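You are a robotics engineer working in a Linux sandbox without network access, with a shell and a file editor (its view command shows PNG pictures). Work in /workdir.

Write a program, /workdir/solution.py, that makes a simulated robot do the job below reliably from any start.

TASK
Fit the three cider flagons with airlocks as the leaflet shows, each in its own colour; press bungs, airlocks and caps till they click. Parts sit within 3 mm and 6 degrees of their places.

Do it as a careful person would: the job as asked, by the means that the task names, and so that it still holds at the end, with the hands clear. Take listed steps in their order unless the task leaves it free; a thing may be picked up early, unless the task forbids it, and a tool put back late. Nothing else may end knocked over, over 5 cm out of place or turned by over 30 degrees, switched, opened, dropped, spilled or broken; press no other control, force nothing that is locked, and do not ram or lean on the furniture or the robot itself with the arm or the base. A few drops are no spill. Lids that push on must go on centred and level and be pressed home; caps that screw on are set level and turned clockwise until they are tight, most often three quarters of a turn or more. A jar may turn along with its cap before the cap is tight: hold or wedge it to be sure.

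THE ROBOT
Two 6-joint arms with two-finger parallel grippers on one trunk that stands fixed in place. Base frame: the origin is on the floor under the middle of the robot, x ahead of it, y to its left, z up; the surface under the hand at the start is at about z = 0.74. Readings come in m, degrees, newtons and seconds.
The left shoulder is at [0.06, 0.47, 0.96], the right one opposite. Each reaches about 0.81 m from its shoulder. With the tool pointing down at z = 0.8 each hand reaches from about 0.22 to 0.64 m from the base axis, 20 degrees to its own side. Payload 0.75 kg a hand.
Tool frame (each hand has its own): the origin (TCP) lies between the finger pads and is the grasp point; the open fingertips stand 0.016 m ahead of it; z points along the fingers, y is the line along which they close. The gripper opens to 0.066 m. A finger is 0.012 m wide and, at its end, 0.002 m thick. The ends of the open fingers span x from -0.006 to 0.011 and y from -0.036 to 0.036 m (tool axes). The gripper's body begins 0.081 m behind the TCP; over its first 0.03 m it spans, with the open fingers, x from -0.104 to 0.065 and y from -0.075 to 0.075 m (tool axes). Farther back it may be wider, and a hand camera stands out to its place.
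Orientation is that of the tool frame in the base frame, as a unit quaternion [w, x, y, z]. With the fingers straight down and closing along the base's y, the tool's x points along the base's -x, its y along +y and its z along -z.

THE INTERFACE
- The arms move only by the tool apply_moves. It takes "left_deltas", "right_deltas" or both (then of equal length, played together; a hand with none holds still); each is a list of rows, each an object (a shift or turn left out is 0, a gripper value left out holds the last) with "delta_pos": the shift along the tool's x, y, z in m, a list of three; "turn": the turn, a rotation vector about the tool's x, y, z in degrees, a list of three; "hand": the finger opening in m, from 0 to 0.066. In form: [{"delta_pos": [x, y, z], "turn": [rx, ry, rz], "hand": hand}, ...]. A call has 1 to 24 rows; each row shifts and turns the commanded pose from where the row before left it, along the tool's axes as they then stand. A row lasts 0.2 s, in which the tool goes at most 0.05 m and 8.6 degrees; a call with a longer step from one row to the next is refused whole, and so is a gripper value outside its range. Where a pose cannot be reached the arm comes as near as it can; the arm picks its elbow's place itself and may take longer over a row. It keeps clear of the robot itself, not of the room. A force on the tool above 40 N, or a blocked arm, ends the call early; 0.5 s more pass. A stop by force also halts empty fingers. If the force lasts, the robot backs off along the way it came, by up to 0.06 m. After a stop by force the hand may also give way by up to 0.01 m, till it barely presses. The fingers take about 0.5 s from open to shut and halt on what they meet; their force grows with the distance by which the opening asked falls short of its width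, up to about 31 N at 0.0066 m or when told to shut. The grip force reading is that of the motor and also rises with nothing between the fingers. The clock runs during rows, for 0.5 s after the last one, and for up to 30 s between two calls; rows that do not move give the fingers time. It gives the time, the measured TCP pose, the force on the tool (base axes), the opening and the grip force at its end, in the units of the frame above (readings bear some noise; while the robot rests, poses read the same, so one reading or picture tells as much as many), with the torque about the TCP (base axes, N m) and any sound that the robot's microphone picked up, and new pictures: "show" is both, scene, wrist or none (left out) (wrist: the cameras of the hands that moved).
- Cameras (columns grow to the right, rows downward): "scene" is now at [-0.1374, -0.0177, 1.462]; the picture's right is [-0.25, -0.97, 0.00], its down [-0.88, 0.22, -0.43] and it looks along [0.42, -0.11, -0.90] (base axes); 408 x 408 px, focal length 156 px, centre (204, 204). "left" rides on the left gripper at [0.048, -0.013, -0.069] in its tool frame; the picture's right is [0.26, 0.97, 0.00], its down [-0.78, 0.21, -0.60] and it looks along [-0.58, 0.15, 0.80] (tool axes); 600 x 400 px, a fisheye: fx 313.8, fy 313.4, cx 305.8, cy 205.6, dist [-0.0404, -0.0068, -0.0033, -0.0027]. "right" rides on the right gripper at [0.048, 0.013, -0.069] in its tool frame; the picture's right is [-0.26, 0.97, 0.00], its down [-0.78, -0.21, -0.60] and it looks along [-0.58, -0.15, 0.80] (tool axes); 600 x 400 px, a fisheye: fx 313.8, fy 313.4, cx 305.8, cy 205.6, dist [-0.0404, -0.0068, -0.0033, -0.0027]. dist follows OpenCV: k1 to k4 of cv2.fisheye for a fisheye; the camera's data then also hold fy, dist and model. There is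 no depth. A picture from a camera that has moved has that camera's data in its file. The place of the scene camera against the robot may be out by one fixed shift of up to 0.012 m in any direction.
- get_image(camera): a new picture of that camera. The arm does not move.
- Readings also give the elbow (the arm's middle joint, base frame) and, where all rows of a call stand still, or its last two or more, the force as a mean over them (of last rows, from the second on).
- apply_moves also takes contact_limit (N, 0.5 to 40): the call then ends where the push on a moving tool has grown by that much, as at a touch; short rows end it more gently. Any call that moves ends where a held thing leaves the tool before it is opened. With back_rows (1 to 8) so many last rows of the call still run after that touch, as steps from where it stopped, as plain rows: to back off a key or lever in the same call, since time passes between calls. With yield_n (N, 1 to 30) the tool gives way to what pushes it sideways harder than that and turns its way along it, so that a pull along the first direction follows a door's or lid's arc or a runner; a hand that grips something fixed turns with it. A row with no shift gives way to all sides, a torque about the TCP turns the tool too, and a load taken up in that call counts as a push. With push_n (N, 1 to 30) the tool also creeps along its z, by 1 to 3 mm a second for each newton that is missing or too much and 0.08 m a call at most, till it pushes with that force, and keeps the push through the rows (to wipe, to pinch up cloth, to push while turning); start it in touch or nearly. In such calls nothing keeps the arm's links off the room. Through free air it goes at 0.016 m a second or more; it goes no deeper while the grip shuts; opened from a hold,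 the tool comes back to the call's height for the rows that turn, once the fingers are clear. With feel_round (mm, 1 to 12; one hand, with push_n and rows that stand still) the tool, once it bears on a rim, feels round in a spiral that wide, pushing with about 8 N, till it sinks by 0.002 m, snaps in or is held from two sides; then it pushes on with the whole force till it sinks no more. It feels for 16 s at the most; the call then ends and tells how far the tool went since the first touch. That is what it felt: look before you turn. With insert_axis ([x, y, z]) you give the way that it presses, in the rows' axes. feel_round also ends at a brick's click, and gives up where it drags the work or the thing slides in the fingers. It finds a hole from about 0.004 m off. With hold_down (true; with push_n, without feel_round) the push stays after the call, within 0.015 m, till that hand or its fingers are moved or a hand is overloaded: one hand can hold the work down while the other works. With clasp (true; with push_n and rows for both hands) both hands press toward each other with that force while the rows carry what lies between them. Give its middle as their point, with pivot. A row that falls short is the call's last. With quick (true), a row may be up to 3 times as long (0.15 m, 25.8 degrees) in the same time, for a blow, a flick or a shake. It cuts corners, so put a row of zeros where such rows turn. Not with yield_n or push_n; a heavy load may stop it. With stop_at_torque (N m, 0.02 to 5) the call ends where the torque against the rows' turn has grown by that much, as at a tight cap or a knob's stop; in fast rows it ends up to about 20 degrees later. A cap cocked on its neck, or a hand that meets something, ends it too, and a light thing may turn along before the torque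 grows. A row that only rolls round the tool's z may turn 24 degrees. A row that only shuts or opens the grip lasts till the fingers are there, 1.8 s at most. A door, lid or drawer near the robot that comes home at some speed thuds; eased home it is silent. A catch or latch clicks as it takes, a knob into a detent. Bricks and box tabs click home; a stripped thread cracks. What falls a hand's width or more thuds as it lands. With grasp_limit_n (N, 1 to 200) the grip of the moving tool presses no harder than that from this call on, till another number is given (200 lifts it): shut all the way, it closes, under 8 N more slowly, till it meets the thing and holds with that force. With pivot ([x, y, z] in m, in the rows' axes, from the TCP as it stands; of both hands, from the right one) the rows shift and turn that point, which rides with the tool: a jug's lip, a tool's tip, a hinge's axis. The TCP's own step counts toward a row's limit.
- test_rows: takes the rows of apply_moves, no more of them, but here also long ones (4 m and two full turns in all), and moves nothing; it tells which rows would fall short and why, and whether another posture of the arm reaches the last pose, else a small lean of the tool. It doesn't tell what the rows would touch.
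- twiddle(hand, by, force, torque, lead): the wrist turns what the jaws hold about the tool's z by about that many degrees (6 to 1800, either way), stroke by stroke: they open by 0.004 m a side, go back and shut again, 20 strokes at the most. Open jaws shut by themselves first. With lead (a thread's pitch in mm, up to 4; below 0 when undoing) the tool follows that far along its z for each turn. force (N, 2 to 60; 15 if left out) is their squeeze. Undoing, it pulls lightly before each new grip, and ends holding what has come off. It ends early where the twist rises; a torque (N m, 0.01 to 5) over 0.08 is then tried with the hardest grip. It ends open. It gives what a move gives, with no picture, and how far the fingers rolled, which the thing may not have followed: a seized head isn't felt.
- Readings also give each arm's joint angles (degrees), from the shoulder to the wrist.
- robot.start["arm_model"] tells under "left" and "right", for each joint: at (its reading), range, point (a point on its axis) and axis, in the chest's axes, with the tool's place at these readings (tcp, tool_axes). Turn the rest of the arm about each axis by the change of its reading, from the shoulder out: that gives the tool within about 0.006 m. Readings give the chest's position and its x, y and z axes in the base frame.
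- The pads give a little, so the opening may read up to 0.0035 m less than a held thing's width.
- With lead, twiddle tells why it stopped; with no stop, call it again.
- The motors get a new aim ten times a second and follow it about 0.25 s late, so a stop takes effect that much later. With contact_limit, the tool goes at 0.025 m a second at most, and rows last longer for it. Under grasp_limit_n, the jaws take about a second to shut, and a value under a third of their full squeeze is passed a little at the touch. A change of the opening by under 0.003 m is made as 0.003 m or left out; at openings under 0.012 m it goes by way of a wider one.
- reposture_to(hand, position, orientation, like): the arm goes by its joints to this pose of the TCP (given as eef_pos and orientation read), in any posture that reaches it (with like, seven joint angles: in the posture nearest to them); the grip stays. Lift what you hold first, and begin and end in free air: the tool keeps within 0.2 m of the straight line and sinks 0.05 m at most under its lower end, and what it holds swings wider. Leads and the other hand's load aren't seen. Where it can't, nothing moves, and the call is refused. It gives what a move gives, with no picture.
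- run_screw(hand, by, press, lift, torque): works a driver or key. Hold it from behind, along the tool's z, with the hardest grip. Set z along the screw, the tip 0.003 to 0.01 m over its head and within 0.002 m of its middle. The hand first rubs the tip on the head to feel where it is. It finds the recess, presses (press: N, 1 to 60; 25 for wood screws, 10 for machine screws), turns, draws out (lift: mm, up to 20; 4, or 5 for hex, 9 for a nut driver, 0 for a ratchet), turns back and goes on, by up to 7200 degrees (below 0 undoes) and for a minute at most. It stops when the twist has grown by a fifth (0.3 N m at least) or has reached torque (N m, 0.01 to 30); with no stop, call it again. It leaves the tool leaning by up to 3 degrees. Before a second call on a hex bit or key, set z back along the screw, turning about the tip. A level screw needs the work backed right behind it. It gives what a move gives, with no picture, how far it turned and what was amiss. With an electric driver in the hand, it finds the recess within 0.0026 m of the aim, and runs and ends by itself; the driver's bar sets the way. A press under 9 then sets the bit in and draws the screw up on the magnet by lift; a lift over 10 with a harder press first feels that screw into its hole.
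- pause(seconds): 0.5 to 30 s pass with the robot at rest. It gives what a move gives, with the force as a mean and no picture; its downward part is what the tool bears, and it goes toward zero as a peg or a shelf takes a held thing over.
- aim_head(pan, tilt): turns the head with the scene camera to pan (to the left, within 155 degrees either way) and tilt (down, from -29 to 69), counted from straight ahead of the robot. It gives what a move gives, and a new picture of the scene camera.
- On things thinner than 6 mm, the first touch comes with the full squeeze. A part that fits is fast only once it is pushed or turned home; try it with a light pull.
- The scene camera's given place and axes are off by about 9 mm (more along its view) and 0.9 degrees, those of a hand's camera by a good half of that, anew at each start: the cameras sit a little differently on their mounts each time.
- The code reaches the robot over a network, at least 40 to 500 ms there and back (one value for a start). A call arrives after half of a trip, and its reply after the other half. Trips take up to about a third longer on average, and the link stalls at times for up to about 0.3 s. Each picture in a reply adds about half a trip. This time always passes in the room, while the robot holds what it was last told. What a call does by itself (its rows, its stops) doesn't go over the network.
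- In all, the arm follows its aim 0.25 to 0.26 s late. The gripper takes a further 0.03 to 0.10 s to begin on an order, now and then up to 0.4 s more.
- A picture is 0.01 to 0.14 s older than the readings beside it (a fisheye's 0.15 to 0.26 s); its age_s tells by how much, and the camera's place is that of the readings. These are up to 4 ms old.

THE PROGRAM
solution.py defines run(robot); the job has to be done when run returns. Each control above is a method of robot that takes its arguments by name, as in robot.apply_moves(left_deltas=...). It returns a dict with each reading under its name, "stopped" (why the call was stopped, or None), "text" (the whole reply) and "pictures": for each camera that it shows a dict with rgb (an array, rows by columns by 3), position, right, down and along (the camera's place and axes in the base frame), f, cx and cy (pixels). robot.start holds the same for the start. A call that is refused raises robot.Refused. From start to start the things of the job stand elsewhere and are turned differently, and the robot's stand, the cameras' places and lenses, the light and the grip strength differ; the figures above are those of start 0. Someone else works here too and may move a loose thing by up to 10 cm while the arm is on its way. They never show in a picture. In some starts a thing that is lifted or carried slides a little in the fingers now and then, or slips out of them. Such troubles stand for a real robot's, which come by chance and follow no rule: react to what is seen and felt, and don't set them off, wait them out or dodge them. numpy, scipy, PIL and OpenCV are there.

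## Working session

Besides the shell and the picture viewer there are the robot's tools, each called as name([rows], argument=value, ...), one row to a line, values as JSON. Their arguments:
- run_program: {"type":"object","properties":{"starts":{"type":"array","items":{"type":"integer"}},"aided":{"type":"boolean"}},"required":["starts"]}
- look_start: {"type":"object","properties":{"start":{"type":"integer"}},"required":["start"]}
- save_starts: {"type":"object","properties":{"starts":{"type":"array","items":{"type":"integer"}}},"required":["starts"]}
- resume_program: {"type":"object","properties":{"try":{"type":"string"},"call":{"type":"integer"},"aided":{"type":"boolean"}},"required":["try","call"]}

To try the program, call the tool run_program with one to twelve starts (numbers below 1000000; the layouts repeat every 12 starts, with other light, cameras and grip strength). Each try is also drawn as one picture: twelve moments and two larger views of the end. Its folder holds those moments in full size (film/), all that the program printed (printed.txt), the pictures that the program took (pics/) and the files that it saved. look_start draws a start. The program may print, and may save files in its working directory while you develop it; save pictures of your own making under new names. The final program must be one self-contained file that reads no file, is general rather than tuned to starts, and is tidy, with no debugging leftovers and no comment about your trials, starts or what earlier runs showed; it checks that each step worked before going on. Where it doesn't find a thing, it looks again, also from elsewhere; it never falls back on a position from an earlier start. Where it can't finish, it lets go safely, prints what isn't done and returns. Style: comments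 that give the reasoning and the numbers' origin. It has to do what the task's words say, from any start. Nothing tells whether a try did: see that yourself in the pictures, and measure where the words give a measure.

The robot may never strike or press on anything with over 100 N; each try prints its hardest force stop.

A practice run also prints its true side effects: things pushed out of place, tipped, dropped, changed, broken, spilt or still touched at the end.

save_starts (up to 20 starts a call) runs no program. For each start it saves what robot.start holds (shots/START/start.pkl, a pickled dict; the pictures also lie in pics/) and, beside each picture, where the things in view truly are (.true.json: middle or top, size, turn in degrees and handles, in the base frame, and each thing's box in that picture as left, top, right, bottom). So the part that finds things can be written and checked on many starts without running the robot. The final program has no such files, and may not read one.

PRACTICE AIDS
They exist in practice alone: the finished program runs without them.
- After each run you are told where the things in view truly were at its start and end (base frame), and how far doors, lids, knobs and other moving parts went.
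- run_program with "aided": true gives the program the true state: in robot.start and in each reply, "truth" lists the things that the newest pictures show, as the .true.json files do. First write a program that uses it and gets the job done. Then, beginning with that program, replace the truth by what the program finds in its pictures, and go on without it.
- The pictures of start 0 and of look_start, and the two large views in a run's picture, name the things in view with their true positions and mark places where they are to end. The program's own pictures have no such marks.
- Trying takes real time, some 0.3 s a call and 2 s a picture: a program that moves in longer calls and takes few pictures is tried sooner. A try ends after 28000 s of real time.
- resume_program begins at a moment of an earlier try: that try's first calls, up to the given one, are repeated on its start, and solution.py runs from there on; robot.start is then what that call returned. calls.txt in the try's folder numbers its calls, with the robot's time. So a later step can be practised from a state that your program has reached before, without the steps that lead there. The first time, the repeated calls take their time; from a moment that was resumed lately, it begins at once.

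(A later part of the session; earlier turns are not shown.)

View /workdir/v/scenes.png

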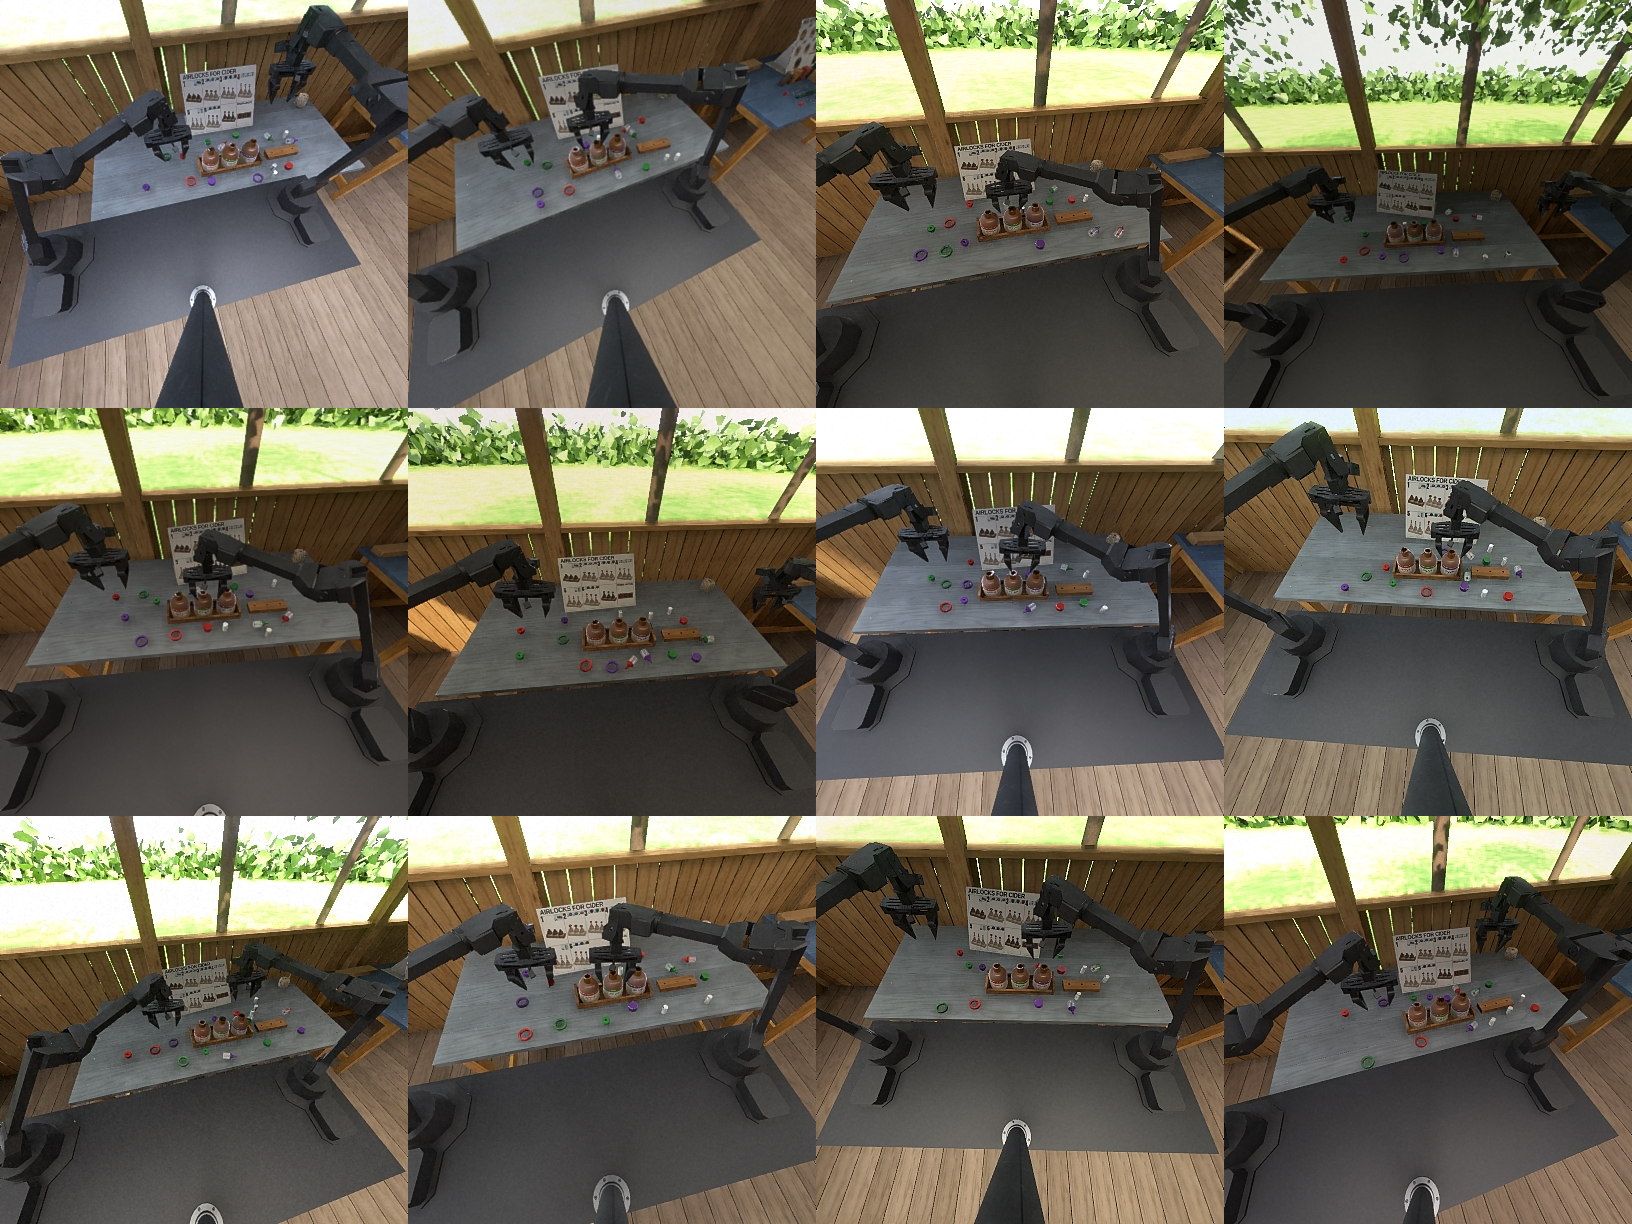

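View /workdir/v/rights.png

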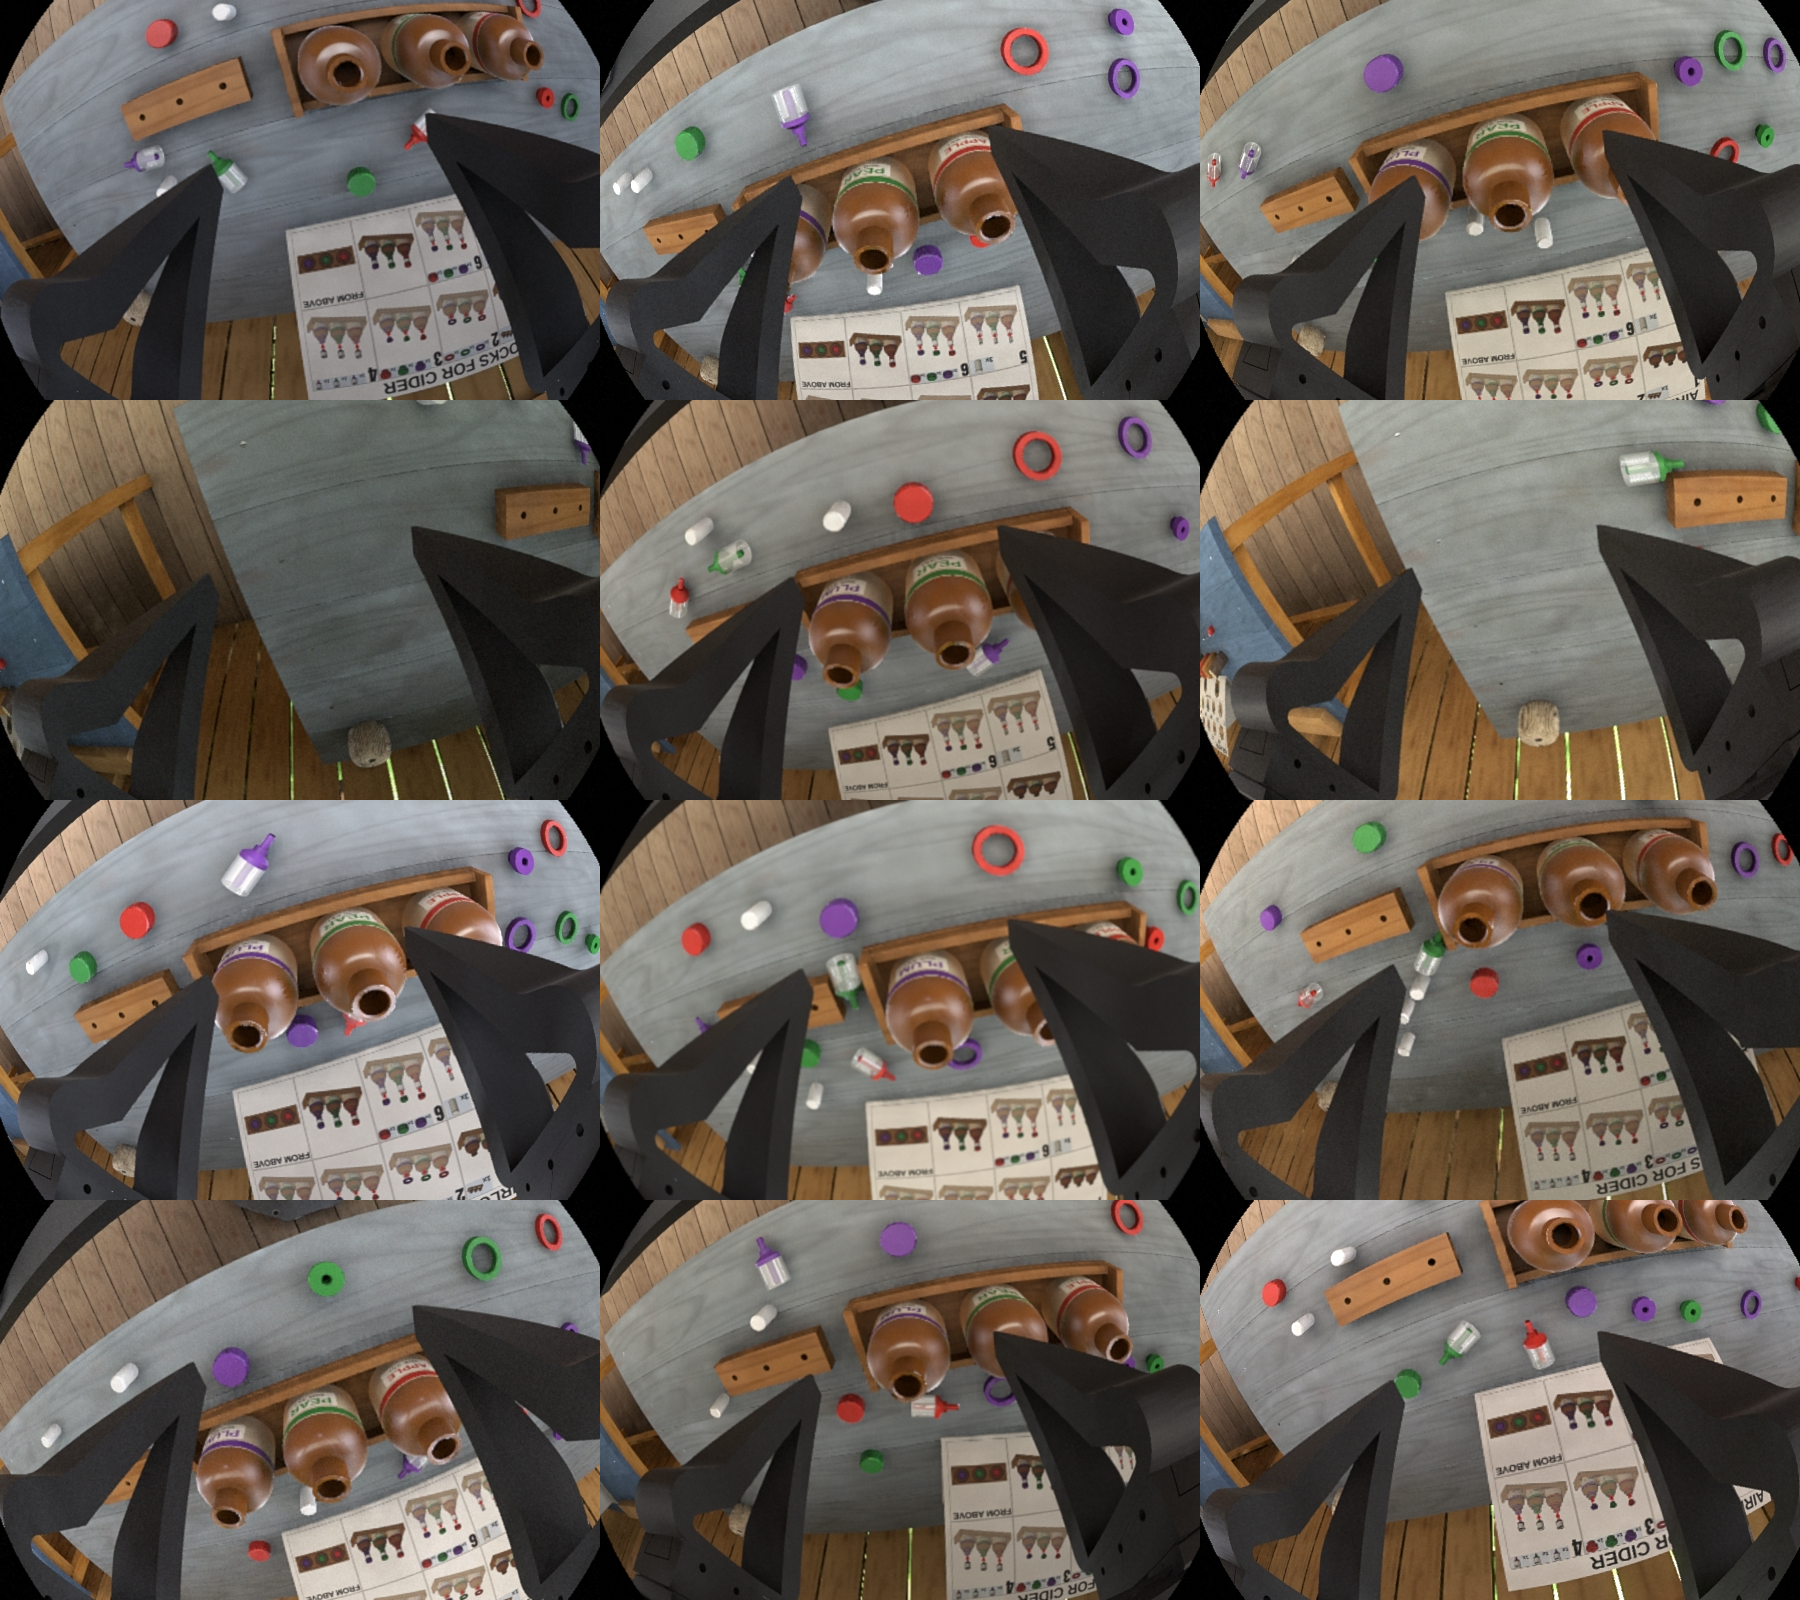

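```bash
cd /workdir; mkdir -p dev; cat > dev/base0.py <<'EOF'
import numpy as np, cv2, pickle, time
from scipy.spatial.transform import Rotation as Rot
np.set_printoptions(precision=4, suppress=True, linewidth=160)
def q2R(q): return Rot.from_quat([q[1],q[2],q[3],q[0]]).as_matrix()
def R2q(R):
    q=Rot.from_matrix(R).as_quat(); return [float(q[3]),float(q[0]),float(q[1]),float(q[2])]
DOWN=np.diag([-1.,1.,-1.])
def rz(a): return Rot.from_euler('z',a,degrees=True).as_matrix()
def ry(a): return Rot.from_euler('y',a,degrees=True).as_matrix()
def rx(a): return Rot.from_euler('x',a,degrees=True).as_matrix()
def ori(yaw=0,pitch=0,roll=0): return rz(yaw)@ry(-pitch)@DOWN@rz(roll)
class B:
    def __init__(s,robot):
        s.r=robot; s.last=robot.start; s.log=[robot.start]
    def pose(s,h): return np.array(s.last[h+'_eef_pos']),q2R(s.last[h+'_orientation'])
    def call(s,name,**k):
        s.last=getattr(s.r,name)(**k); s.last['_call']=(name,k); s.log.append(s.last); return s.last
    def rows(s,p0,R0,p1,R1,step=0.03,turn=7):
        rv=Rot.from_matrix(R0.T@R1).as_rotvec()
        n=int(max(1,np.ceil(np.linalg.norm(p1-p0)/step),np.ceil(np.degrees(np.linalg.norm(rv))/turn)))
        out=[]
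        for i in range(n):
            Ri=R0@Rot.from_rotvec(rv*i/n).as_matrix()
            out.append({'delta_pos':[float(x) for x in Ri.T@(p1-p0)/n],'turn':[float(x) for x in np.degrees(rv)/n]})
        return out
    def go(s,h,p,R,show=None,**k):
        p0,R0=s.pose(h); rows=s.rows(p0,R0,np.array(p,float),R)
        for i in range(0,len(rows),24):
            kk=dict(k); kk[h+'_deltas']=rows[i:i+24]
            if show and i+24>=len(rows): kk['show']=show
            r=s.call('apply_moves',**kk)
        p1,R1=s.pose(h)
        print(h,'go',np.array(p),'err mm',(p1-p)*1000,'deg',Rot.from_matrix(R1@R.T).as_rotvec(degrees=True).round(2),r['stopped'],r[h+'_ft_force'],r['clock'])
        return r
    def save(s): pickle.dump(s.log,open('log.pkl','wb'))
EOF
cat dev/base0.py > solution.py; cat >> solution.py <<'EOF'
def run(robot):
    b=B(robot)
    h='right'
    for i in range(3):
        r=b.call('apply_moves',right_deltas=[{}]); print(r['right_eef_pos'],r['right_orientation'])
    print(r['text'])
    b.go(h,[0.45,-0.3,1.05],ori(15,30))
    for i in range(3):
        r=b.call('apply_moves',right_deltas=[{}]); print(r['right_eef_pos'],r['right_orientation'])
    r=b.call('get_image',camera='right'); print(r.keys()); print(r['text'])
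    for p,o in [([0.55,-0.3,1.0],ori(15,60)),([0.58,-0.3,0.98],ori(15,75)),([0.6,-0.22,0.97],ori(15,70)),([0.6,-0.38,0.97],ori(15,70))]:
        b.go(h,p,o)
        b.call('get_image',camera='right')
    print(robot.test_rows(right_deltas=[{'delta_pos':[0,0,0.5]}]))
    b.save()
EOF
```

```text
(no output)
```

run_program(starts=[0], aided=true)

```text
start 0: the program crashed; ended at 7 s after 8 calls; force stops 0; side effects: none; picture: runs/002_start0/film.png
truly, at the start (base frame, m): red neck ring middle [0.33, -0.066, 0.746], turned 128.0 degrees; float bell middle [0.3, -0.524, 0.761], turned 119.0 degrees; green neck ring middle [0.528, 0.039, 0.746], turned -149.0 degrees; float bell middle [0.256, -0.506, 0.761], turned -14.0 degrees; purple neck ring middle [0.263, -0.424, 0.746], turned -10.0 degrees; float bell middle [0.516, -0.701, 0.761], turned 3.0 degrees; red bung middle [0.499, -0.054, 0.753], turned -123.0 degrees; red airlock middle [0.528, -0.306, 0.757], turned -53.0 degrees; red dust cap middle [0.292, -0.618, 0.751], turned -7.0 degrees; green bung middle [0.569, -0.221, 0.753], turned 10.0 degrees; green airlock middle [0.514, -0.599, 0.757], turned -160.0 degrees; green dust cap middle [0.592, -0.408, 0.751], turned -29.0 degrees; purple bung middle [0.34, 0.169, 0.753], turned 45.0 degrees; purple airlock middle [0.46, -0.725, 0.757], turned -94.0 degrees; purple dust cap middle [0.298, -0.172, 0.751], turned -130.0 degrees; flagon carrier middle [0.4, -0.3, 0.81], turned -90.0 degrees
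truly, at the end (base frame, m): red neck ring middle [0.33, -0.066, 0.746], turned 128.0 degrees; float bell middle [0.3, -0.524, 0.761], turned 119.0 degrees; green neck ring middle [0.528, 0.039, 0.746], turned -149.0 degrees; float bell middle [0.256, -0.506, 0.761], turned -14.0 degrees; purple neck ring middle [0.263, -0.424, 0.746], turned -10.0 degrees; float bell middle [0.516, -0.701, 0.761], turned 3.0 degrees; red bung middle [0.499, -0.054, 0.753], turned -123.0 degrees; red airlock middle [0.528, -0.306, 0.757], turned -53.0 degrees; red dust cap middle [0.292, -0.618, 0.751], turned -7.0 degrees; green bung middle [0.569, -0.221, 0.753], turned 10.0 degrees; green airlock middle [0.514, -0.599, 0.757], turned -160.0 degrees; green dust cap middle [0.592, -0.408, 0.751], turned -29.0 degrees; purple bung middle [0.34, 0.169, 0.753], turned 45.0 degrees; purple airlock middle [0.46, -0.725, 0.757], turned -94.0 degrees; purple dust cap middle [0.298, -0.172, 0.751], turned -130.0 degrees; flagon carrier middle [0.4, -0.3, 0.81], turned -90.0 degrees
[0.3848, -0.4463, 1.0926] [-0.004, 0.0, 1.0, -0.001]
[0.3848, -0.4464, 1.0925] [-0.004, 0.0, 1.0, -0.001]
[0.3848, -0.4464, 1.0925] [-0.004, 0.0, 1.0, -0.001]
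clock: 2.4
left_eef_pos: [0.2901, -0.003, 1.0052]
left_orientation: [-0.003, 0.001, 1.0, 0.007]
left_ft_force: [0.4, -1.1, 0.2]
left_mean force: [0.22, -0.39, 0.25]
left_wrist_torque: [-0.02, 0.07, -0.05]
left_width: 0.0661
left_grasp_force: 0.0
left_joint angles: [64.1, 38.3, 0.0, 42.9, -0.1, 99.7, 63.9]
left_elbow: [0.1621, 0.261, 1.1589]
right_eef_pos: [0.3848, -0.4464, 1.0925]
right_orientation: [-0.004, 0.0, 1.0, -0.001]
right_ft_force: [1.9, 0.3, 1.1]
right_mean force: [0.99, 0.85, 1.68]
right_wrist_torque: [-0.04, 0.23, -0.01]
right_width: 0.0661
right_grasp_force: 0.2
right_joint angles: [4.2, -5.8, 0.0, 90.5, -0.1, 95.9, 4.2]
right_elbow: [0.0891, -0.4679, 1.2641]
right joints allow a turn about the tool's z of: [170.0, -180.0]
chest position: [0.0, -0.0002, 0.96]
chest axes: [[1.0, 0.0, 0.0], [0.0, 1.0, 0.0], [0.0, 0.0, 1.0]]
head pan, tilt: [-14.2, 64.6]
right go [ 0.45 -0.3   1.05] err mm [-1.8 -1.1  5.1] deg [-0.35 -0.08 -0.35] None [2.7, 0.3, 4.5] 4.2
[0.4484, -0.3003, 1.0543] [0.259, -0.125, 0.957, 0.031]
[0.4483, -0.3003, 1.054] [0.259, -0.125, 0.957, 0.031]
[0.4482, -0.3003, 1.0538] [0.259, -0.124, 0.957, 0.03]
dict_keys(['stopped', 'text', 'taken', 'truth', 'pictures', '_call'])
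taken
Traceback (most recent call last):
  File "solution.py", line 47, in run
    b.go(h,p,o)
    ~~~~^^^^^^^
  File "solution.py", line 27, in go
    p0,R0=s.pose(h); rows=s.rows(p0,R0,np.array(p,float),R)
          ~~~~~~^^^
  File "solution.py", line 15, in pose
    def pose(s,h): return np.array(s.last[h+'_eef_pos']),q2R(s.last[h+'_orientation'])
                                   ~~~~~~^^^^^^^^^^^^^^
KeyError: 'right_eef_pos'
```

```bash
cd /workdir; python3 - <<'EOF'
s=open('dev/base0.py').read()
s=s.replace("s.last=getattr(s.r,name)(**k); s.last['_call']=(name,k); s.log.append(s.last); return s.last","r=getattr(s.r,name)(**k); r['_call']=(name,k); s.log.append(r)\n        if 'clock' in r: s.last=r\n        return r")
old=open('dev/base0.py').read()
open('dev/base0.py','w').write(s)
t=open('solution.py').read().replace(old,s)
open('solution.py','w').write(t)
EOF
ls -R runs | head -40; cat runs/002_start0/calls.txt
```

```text
runs:
002_start0

runs/002_start0:
calls.txt
film
film.png
pics
printed.txt
solution.py

runs/002_start0/film:
00_0s.png
01_0s.png
02_0s.png
03_5s.png
04_5s.png
05_5s.png
06_5s.png
07_5s.png
08_5s.png
09_7s.png
10_7s.png
11_7s.png

runs/002_start0/pics:
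000_left.json
000_left.png
000_right.json
000_right.png
000_scene.json
000_scene.png
009_right.json
009_right.png
1 0.8 s apply_moves
2 1.6 s apply_moves
3 2.4 s apply_moves
4 4.2 s apply_moves
5 5.0 s apply_moves
6 5.8 s apply_moves
7 6.7 s apply_moves
8 6.8 s get_image
```

run_program(starts=[0], aided=true)

```text
start 0: the program ran to its end; ended at 13 s after 17 calls; force stops 0; side effects: none; picture: runs/003_start0/film.png
truly, at the start (base frame, m): red neck ring middle [0.33, -0.066, 0.746], turned 128.0 degrees; float bell middle [0.3, -0.524, 0.761], turned 119.0 degrees; green neck ring middle [0.528, 0.039, 0.746], turned -149.0 degrees; float bell middle [0.256, -0.506, 0.761], turned -14.0 degrees; purple neck ring middle [0.263, -0.424, 0.746], turned -10.0 degrees; float bell middle [0.516, -0.701, 0.761], turned 3.0 degrees; red bung middle [0.499, -0.054, 0.753], turned -123.0 degrees; red airlock middle [0.528, -0.306, 0.757], turned -53.0 degrees; red dust cap middle [0.292, -0.618, 0.751], turned -7.0 degrees; green bung middle [0.569, -0.221, 0.753], turned 10.0 degrees; green airlock middle [0.514, -0.599, 0.757], turned -160.0 degrees; green dust cap middle [0.592, -0.408, 0.751], turned -29.0 degrees; purple bung middle [0.34, 0.169, 0.753], turned 45.0 degrees; purple airlock middle [0.46, -0.725, 0.757], turned -94.0 degrees; purple dust cap middle [0.298, -0.172, 0.751], turned -130.0 degrees; flagon carrier middle [0.4, -0.3, 0.81], turned -90.0 degrees
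truly, at the end (base frame, m): red neck ring middle [0.33, -0.066, 0.746], turned 128.0 degrees; float bell middle [0.3, -0.524, 0.761], turned 119.0 degrees; green neck ring middle [0.528, 0.039, 0.746], turned -149.0 degrees; float bell middle [0.256, -0.506, 0.761], turned -14.0 degrees; purple neck ring middle [0.263, -0.424, 0.746], turned -10.0 degrees; float bell middle [0.516, -0.701, 0.761], turned 3.0 degrees; red bung middle [0.499, -0.054, 0.753], turned -123.0 degrees; red airlock middle [0.528, -0.306, 0.757], turned -53.0 degrees; red dust cap middle [0.292, -0.618, 0.751], turned -7.0 degrees; green bung middle [0.569, -0.221, 0.753], turned 10.0 degrees; green airlock middle [0.514, -0.599, 0.757], turned -160.0 degrees; green dust cap middle [0.592, -0.408, 0.751], turned -29.0 degrees; purple bung middle [0.34, 0.169, 0.753], turned 45.0 degrees; purple airlock middle [0.46, -0.725, 0.757], turned -94.0 degrees; purple dust cap middle [0.298, -0.172, 0.751], turned -130.0 degrees; leaflet middle [0.757, -0.337, 0.873], turned -91.0 degrees
ld fall short': "row 1 (row 1: the arm can't take that pose from this posture; short by 0.294 m and 0.0 degrees; no clear posture reaches the last pose from here)", 'truth': [{'name': 'red neck ring', 'centre': [0.33, -0.066, 0.746], 'size': [0.056, 0.056, 0.012], 'yaw': 128.0, 'tilt': 0, 'foot_top_z': [0.74, 0.752]}, {'name': 'float bell', 'centre': [0.3, -0.524, 0.761], 'size': [0.022, 0.022, 0.043], 'yaw': 119.0, 'tilt': 0, 'foot_top_z': [0.74, 0.783]}, {'name': 'green neck ring', 'centre': [0.528, 0.039, 0.746], 'size': [0.056, 0.056, 0.012], 'yaw': -149.0, 'tilt': 0, 'foot_top_z': [0.74, 0.752]}, {'name': 'float bell', 'centre': [0.256, -0.506, 0.761], 'size': [0.022, 0.022, 0.043], 'yaw': -14.0, 'tilt': 0,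 'foot_top_z': [0.74, 0.783]}, {'name': 'purple neck ring', 'centre': [0.263, -0.424, 0.746], 'size': [0.056, 0.056, 0.012], 'yaw': -10.0, 'tilt': 0, 'foot_top_z': [0.74, 0.752]}, {'name': 'float bell', 'centre': [0.516, -0.701, 0.761], 'size': [0.022, 0.022, 0.043], 'yaw': 3.0, 'tilt': 0, 'foot_top_z': [0.74, 0.783]}, {'name': 'red bung', 'centre': [0.499, -0.054, 0.753], 'size': [0.036, 0.036, 0.026], 'yaw': -123.0, 'tilt': 0, 'foot_top_z': [0.74, 0.766]}, {'name': 'red airlock', 'centre': [0.528, -0.306, 0.757], 'size': [0.034, 0.034, 0.07], 'yaw': -53.0, 'tilt': 90, 'foot_top_z': [0.74, 0.774]}, {'name': 'red dust cap', 'centre': [0.292, -0.618, 0.751], 'size': [0.041, 0.041, 0.023], 'yaw': -7.0, 'tilt': 0, 'foot_top_z': [0.74, 0.763]}, {'name': 'green bung', 'centre': [0.569, -0.221, 0.753], 'size': [0.036, 0.036, 0.026], 'yaw': 10.0, 'tilt': 0, 'foot_top_z': [0.74, 0.766]}, {'name': 'green airlock', 'centre': [0.514, -0.599, 0.757], 'size': [0.034, 0.034, 0.07], 'yaw': -160.0, 'tilt': 90, 'foot_top_z': [0.74, 0.774]}, {'name': 'green dust cap', 'centre': [0.592, -0.408, 0.751], 'size': [0.041, 0.041, 0.023], 'yaw': -29.0, 'tilt': 0, 'foot_top_z': [0.74, 0.763]}, {'name': 'purple bung', 'centre': [0.34, 0.169, 0.753], 'size': [0.036, 0.036, 0.026], 'yaw': 45.0, 'tilt': 0, 'foot_top_z': [0.74, 0.766]}, {'name': 'purple airlock', 'centre': [0.46, -0.725, 0.757], 'size': [0.034, 0.034, 0.07], 'yaw': -94.0, 'tilt': 90, 'foot_top_z': [0.74, 0.774]}, {'name': 'purple dust cap', 'centre': [0.298, -0.172, 0.751], 'size': [0.041, 0.041, 0.023], 'yaw': -130.0, 'tilt': 0, 'foot_top_z': [0.74, 0.763]}, {'name': 'leaflet', 'centre': [0.757, -0.337, 0.873], 'size': [0.42, 0.193, 0.265], 'yaw': -91.0, 'tilt': 0, 'foot_top_z': [0.74, 1.005]}], 'pictures': {}}
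```

```bash
cd /workdir; ls runs/003_start0 runs/003_start0/pics; cut -c1-400 runs/003_start0/printed.txt | tail -14; python3 -c "
import cv2,glob,numpy as np
fs=sorted(glob.glob('runs/003_start0/pics/0[0-9][0-9]_right.png'))[-4:]
ims=[cv2.resize(cv2.imread(f)[::-1,::-1],None,fx=1.6,fy=1.6,interpolation=cv2.INTER_CUBIC) for f in fs]
cv2.imwrite('v/a.png',np.vstack([np.hstack(ims[:2]),np.hstack(ims[2:])]))"
```

```text
runs/003_start0:
calls.txt
film
film.png
log.pkl
pics
printed.txt
solution.py

runs/003_start0/pics:
000_left.json
000_left.png
000_right.json
000_right.png
000_scene.json
000_scene.png
009_right.json
009_right.png
011_right.json
011_right.png
013_right.json
013_right.png
016_right.json
016_right.png
018_right.json
018_right.png
chest position: [0.0, -0.0002, 0.96]
chest axes: [[1.0, 0.0, 0.0], [0.0, 1.0, 0.0], [0.0, 0.0, 1.0]]
head pan, tilt: [-14.2, 64.6]
right go [ 0.45 -0.3   1.05] err mm [-1.8 -1.1  5.1] deg [-0.35 -0.08 -0.35] None [2.7, 0.3, 4.5] 4.2
[0.4484, -0.3003, 1.0543] [0.259, -0.125, 0.957, 0.031]
[0.4483, -0.3003, 1.054] [0.259, -0.125, 0.957, 0.031]
[0.4482, -0.3003, 1.0538] [0.259, -0.124, 0.957, 0.03]
dict_keys(['stopped', 'text', 'taken', 'truth', 'pictures', '_call'])
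taken
right go [ 0.55 -0.3   1.  ] err mm [-5.4  1.1  6.3] deg [-0.2   1.77 -0.11] None [0.0, 1.7, 2.3] 8.5
right go [ 0.58 -0.3   0.98] err mm [-33.3   1.2  25.6] deg [-3.7  15.38 -0.04] None [-0.7, 1.9, 1.9] 9.5
right go [ 0.6  -0.22  0.97] err mm [-5.2 -0.8 -9.1] deg [-0.74  1.21  0.46] None [-7.3, -4.3, 3.1] 11.4
right go [ 0.6  -0.38  0.97] err mm [  1.3  60.  -19.7] deg [-1.03  1.65 -0.41] None [11.2, 3.7, -4.4] 13.2
{'stopped': None, 'text': "right hand would fall short: row 1 (row 1: the arm can't take that pose from this posture; short by 0.294 m and 0.0 degrees; no clear posture reaches the last pose from here)", 'right hand would fall short': "row 1 (row 1: the arm can't take that pose from this posture; short by 0.294 m and 0.0 degrees; no clear posture reaches the last pose from here)", 'truth': [{'name
```

View /workdir/v/a.png

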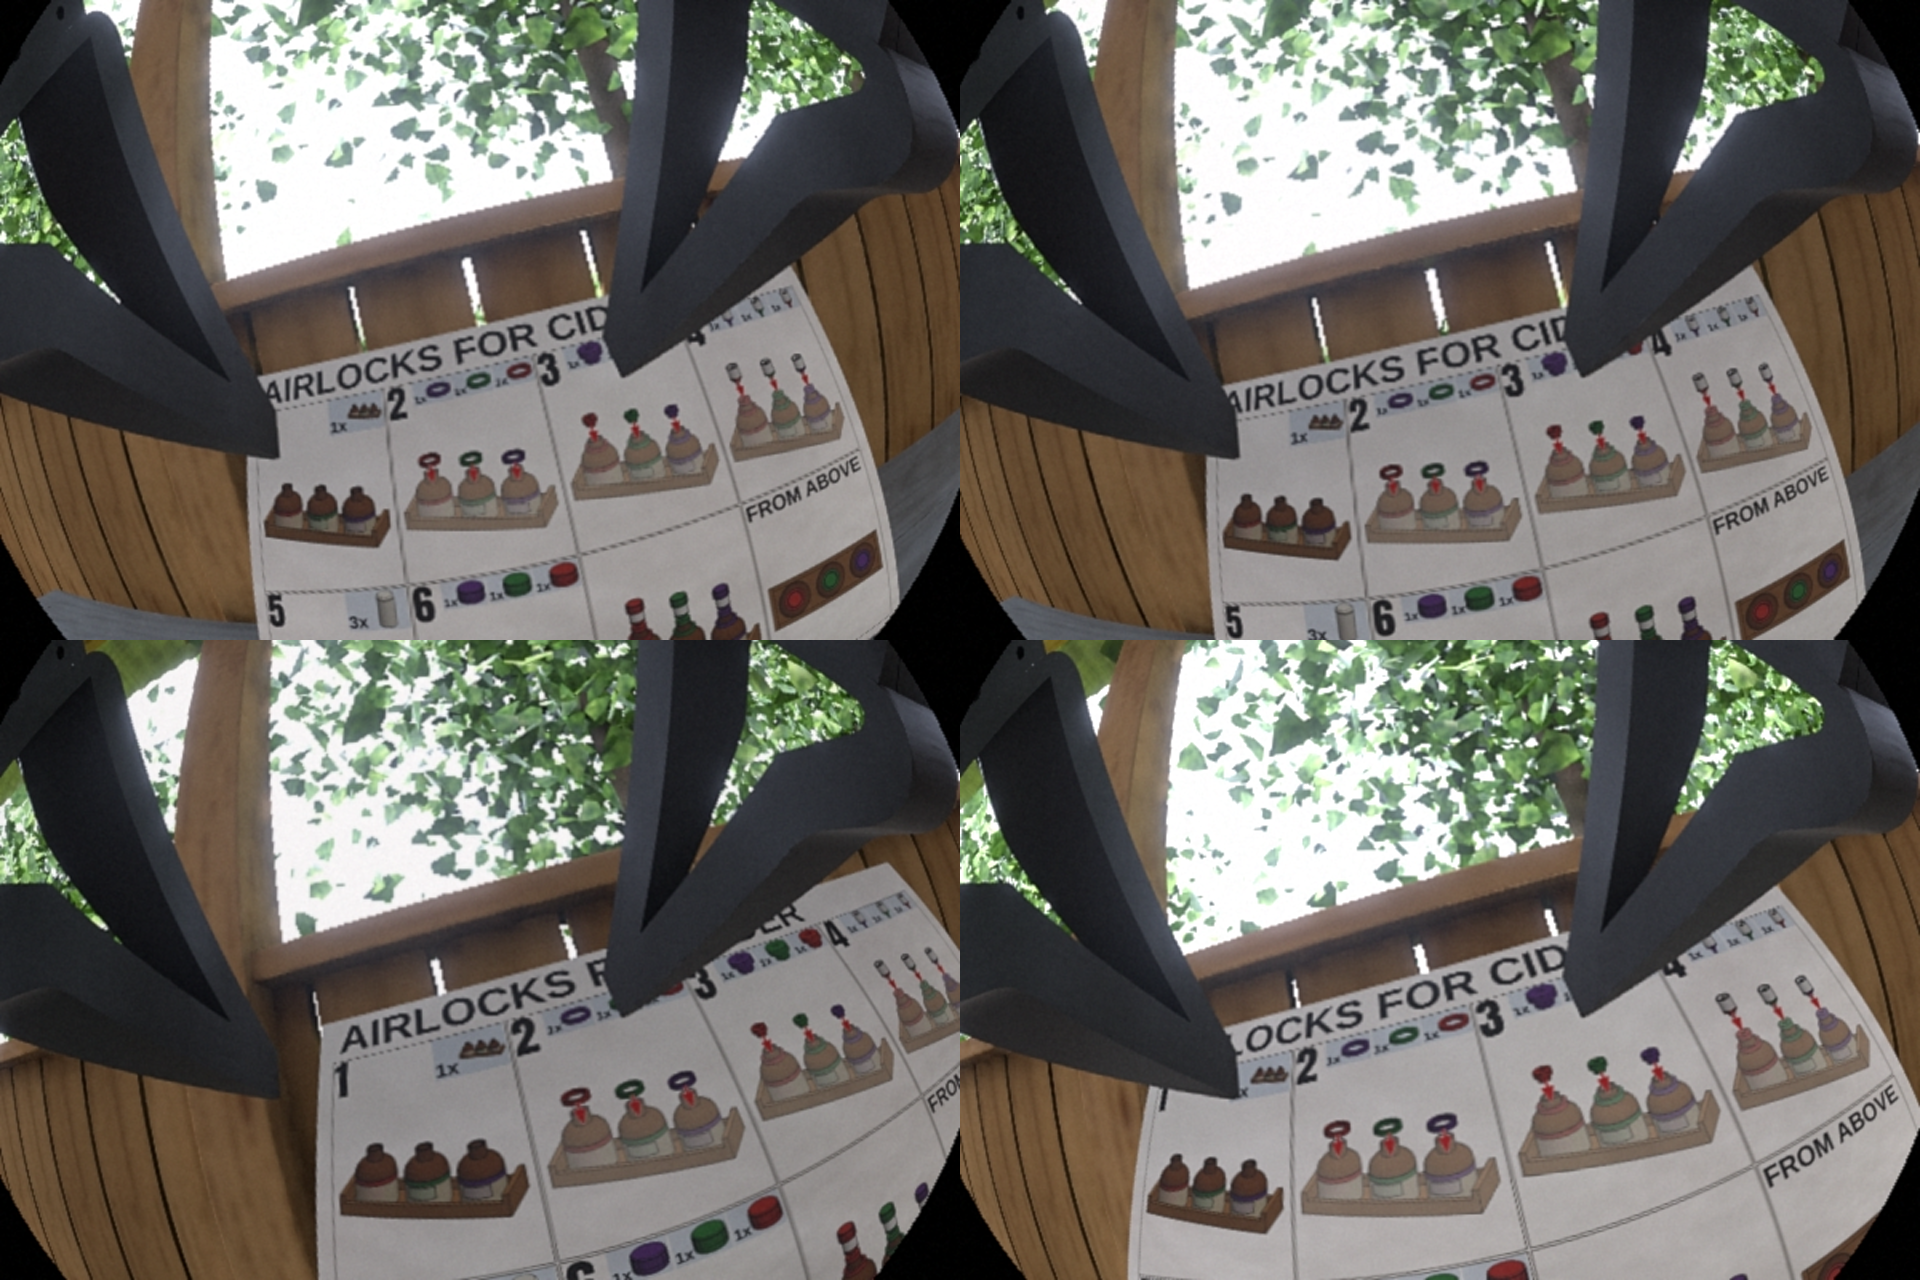

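```bash
cd /workdir; cat runs/003_start0/calls.txt; python3 -c "
import pickle
L=pickle.load(open('runs/003_start0/log.pkl','rb'))
for r in L[9:]:
    if r['_call'][0]=='apply_moves':
        print(len(r['_call'][1]['right_deltas']),r['_call'][1]['right_deltas'][0]); print('\n'.join(l for l in r['text'].split('\n') if not l.startswith(('left','chest','head'))));print()
"
```

```text
1 0.8 s apply_moves
2 1.6 s apply_moves
3 2.4 s apply_moves
4 4.2 s apply_moves
5 5.0 s apply_moves
6 5.8 s apply_moves
7 6.7 s apply_moves
8 6.8 s get_image
9 8.5 s apply_moves
10 8.6 s get_image
11 9.5 s apply_moves
12 9.6 s get_image
13 11.4 s apply_moves
14 11.5 s get_image
15 13.2 s apply_moves
16 13.3 s get_image
17 13.4 s test_rows
5 {'delta_pos': [-0.011594632858489643, -0.005021245869220159, 0.0192525940796993], 'turn': [-0.10447772274661511, -5.9527966277532, 0.0074567165174238784]}
clock: 8.5
right_eef_pos: [0.5446, -0.2989, 1.0063]
right_orientation: [0.482, -0.112, 0.866, 0.065]
right_ft_force: [0.0, 1.7, 2.3]
right_wrist_torque: [-0.13, 0.09, -0.21]
right_width: 0.0661
right_grasp_force: 0.0
right_joint angles: [21.6, 4.2, 0.0, 114.3, -57.8, 6.5, 61.3]
right_elbow: [0.1361, -0.4402, 1.2551]
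right hand out of reach, approached as far as the arm can: row 5 (row 5: the arm can't take that pose from this posture; short by 0.007 m and 2.0 degrees)
right joints allow a turn about the tool's z of: [120.0, -250.0]

3 {'delta_pos': [0.001485938260619181, -0.0034261099972740694, 0.014222610402492763], 'turn': [1.0658320675632699e-05, -5.58869939688261, -0.09639476852623485]}
clock: 9.5
right_eef_pos: [0.5467, -0.2988, 1.0056]
right_orientation: [0.489, -0.111, 0.862, 0.067]
right_ft_force: [-0.7, 1.9, 1.9]
right_wrist_torque: [-0.08, 0.07, -0.22]
right_width: 0.0661
right_grasp_force: 0.1
right_joint angles: [21.5, 4.6, 0.0, 114.7, -72.6, 5.7, 76.3]
right_elbow: [0.1381, -0.439, 1.2542]
right hand out of reach, approached as far as the arm can: row 1 (row 1: the arm can't take that pose from this posture; short by 0.013 m and 5.0 degrees)
right joints allow a turn about the tool's z of: [110.0, -260.0]

4 {'delta_pos': [-0.0014555140769288368, 0.015548516479391379, 0.02002450346605272], 'turn': [0.02056878980760835, -2.7040658501749237, -0.10071938519459761]}
clock: 11.4
right_eef_pos: [0.5948, -0.2208, 0.9609]
right_orientation: [0.559, -0.113, 0.818, 0.073]
right_ft_force: [-7.3, -4.3, 3.1]
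right_wrist_torque: [0.01, 0.22, 0.15]
right_width: 0.0661
right_grasp_force: 0.0
right_joint angles: [29.4, 22.3, 0.0, 104.8, -138.1, 19.8, 144.6]
right_elbow: [0.207, -0.3871, 1.215]
right joints allow a turn about the tool's z of: [30.0, -320.0]

6 {'delta_pos': [0.0010252846762155037, -0.02581414436754383, -0.006296658524248371], 'turn': [0.048450911910302236, -0.22612445626948494, 0.08879958949308964]}
clock: 13.2
right_eef_pos: [0.6013, -0.32, 0.9503]
right_orientation: [0.556, -0.108, 0.821, 0.067]
right_ft_force: [11.2, 3.7, -4.4]
right_wrist_torque: [-0.05, 0.21, -0.01]
right_width: 0.0661
right_grasp_force: 0.0
right_joint angles: [16.0, 18.7, 0.0, 113.1, -175.7, 19.9, 175.9]
right_elbow: [0.207, -0.4281, 1.225]
right hand out of reach, approached as far as the arm can: row 5 (row 5: joint 4, 6 at its end (1 is at the shoulder); short by 0.03 m and 1.0 degrees)
right joints allow a turn about the tool's z of: [0.0, -350.0]
```

View /workdir/runs/003_start0/film.png

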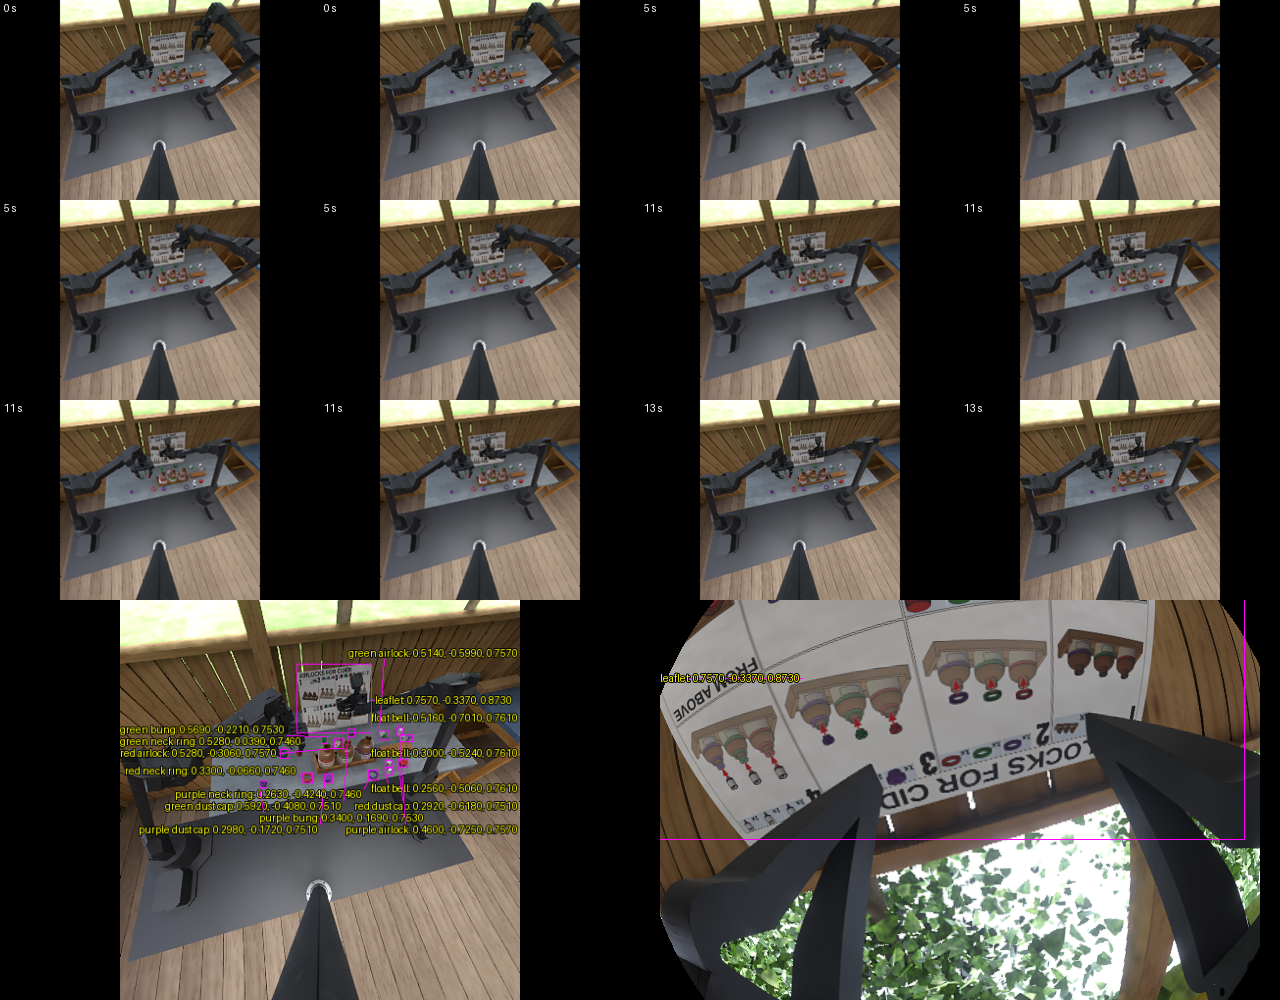

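```bash
cd /workdir; cat >> dev/base0.py <<'EOF'
SH={'left':np.array([0.06,0.47,0.96]),'right':np.array([0.06,-0.47,0.96])}
def readq(r,h):
    q=r[h+'_joint angles']; s=1 if h=='right' else -1
    return np.array([s*q[0],q[1],q[3],s*q[4],q[5],s*q[6]])
def fk(h,a):
    R=rz(a[0])@ry(a[1]); e=SH[h]+R@[0.06,0,0.3]
    R=R@ry(a[2]-90); w=e+R@[0.3,0,0]
    R=R@rx(a[3])@ry(a[4])@rx(a[5])
    return w+R@[0.1997,0,0],R@ry(90)
def radial(h,p): d=np.array(p)-SH[h]; return np.degrees(np.arctan2(d[1],d[0]))
EOF
cat dev/base0.py > solution.py; cat >> solution.py <<'EOF'
def run(robot):
    b=B(robot)
    h='right'
    def rep(tag=''):
        p,R=b.pose(h); pf,Rf=fk(h,readq(b.last,h))
        print(tag,p*1000,Rot.from_matrix(R@DOWN.T).as_rotvec(degrees=True).round(2),'fk',((pf-p)*1000).round(1),readq(b.last,h),b.last[h+'_ft_force'])
    b.go(h,[0.5,-0.55,0.95],ori(0,0)); rep()
    b.call('pause',seconds=2); rep('pause')
    for ax in range(3):
        for d in [1,1,1,1,1,-1,-1,-1,-1,-1,-1,-1,3,-3,5,-5]:
            v=[0,0,0]; v[ax]=d/1000
            b.call('apply_moves',right_deltas=[{'delta_pos':v},{},{}]); rep(f'{ax} {d}')
    def view(p,pitch,dz,back=0.0):
        p=np.array(p,float); y=radial(h,p); R=ori(y,pitch)
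        t=p+[0,0,dz]+rz(y)@[-back,0,0]
        b.go(h,t,R); b.go(h,t,R); b.call('pause',seconds=0.5); b.call('get_image',camera=h)
    def up():
        p,R=b.pose(h); p=p.copy(); p[2]=0.97; b.go(h,p,R)
    for p in [[0.514,-0.599,0.757],[0.292,-0.618,0.751],[0.3,-0.524,0.761],[0.263,-0.424,0.746],[0.592,-0.408,0.751]]:
        view(p,0,0.22); view(p,0,0.08,-0.0); view(p,0,0.04,0); up()
    view([0.4,-0.41,0.88],0,0.08); view([0.4,-0.41,0.88],0,0.035); view([0.4,-0.41,0.88],20,0.04); view([0.4,-0.41,0.88],0,0.05,-0.06);up()
    view([0.4,-0.30,0.88],0,0.08); view([0.4,-0.30,0.88],0,0.035);view([0.4,-0.30,0.88],15,0.04,0.05)
    b.save()
EOF
```

```text
(no output)
```

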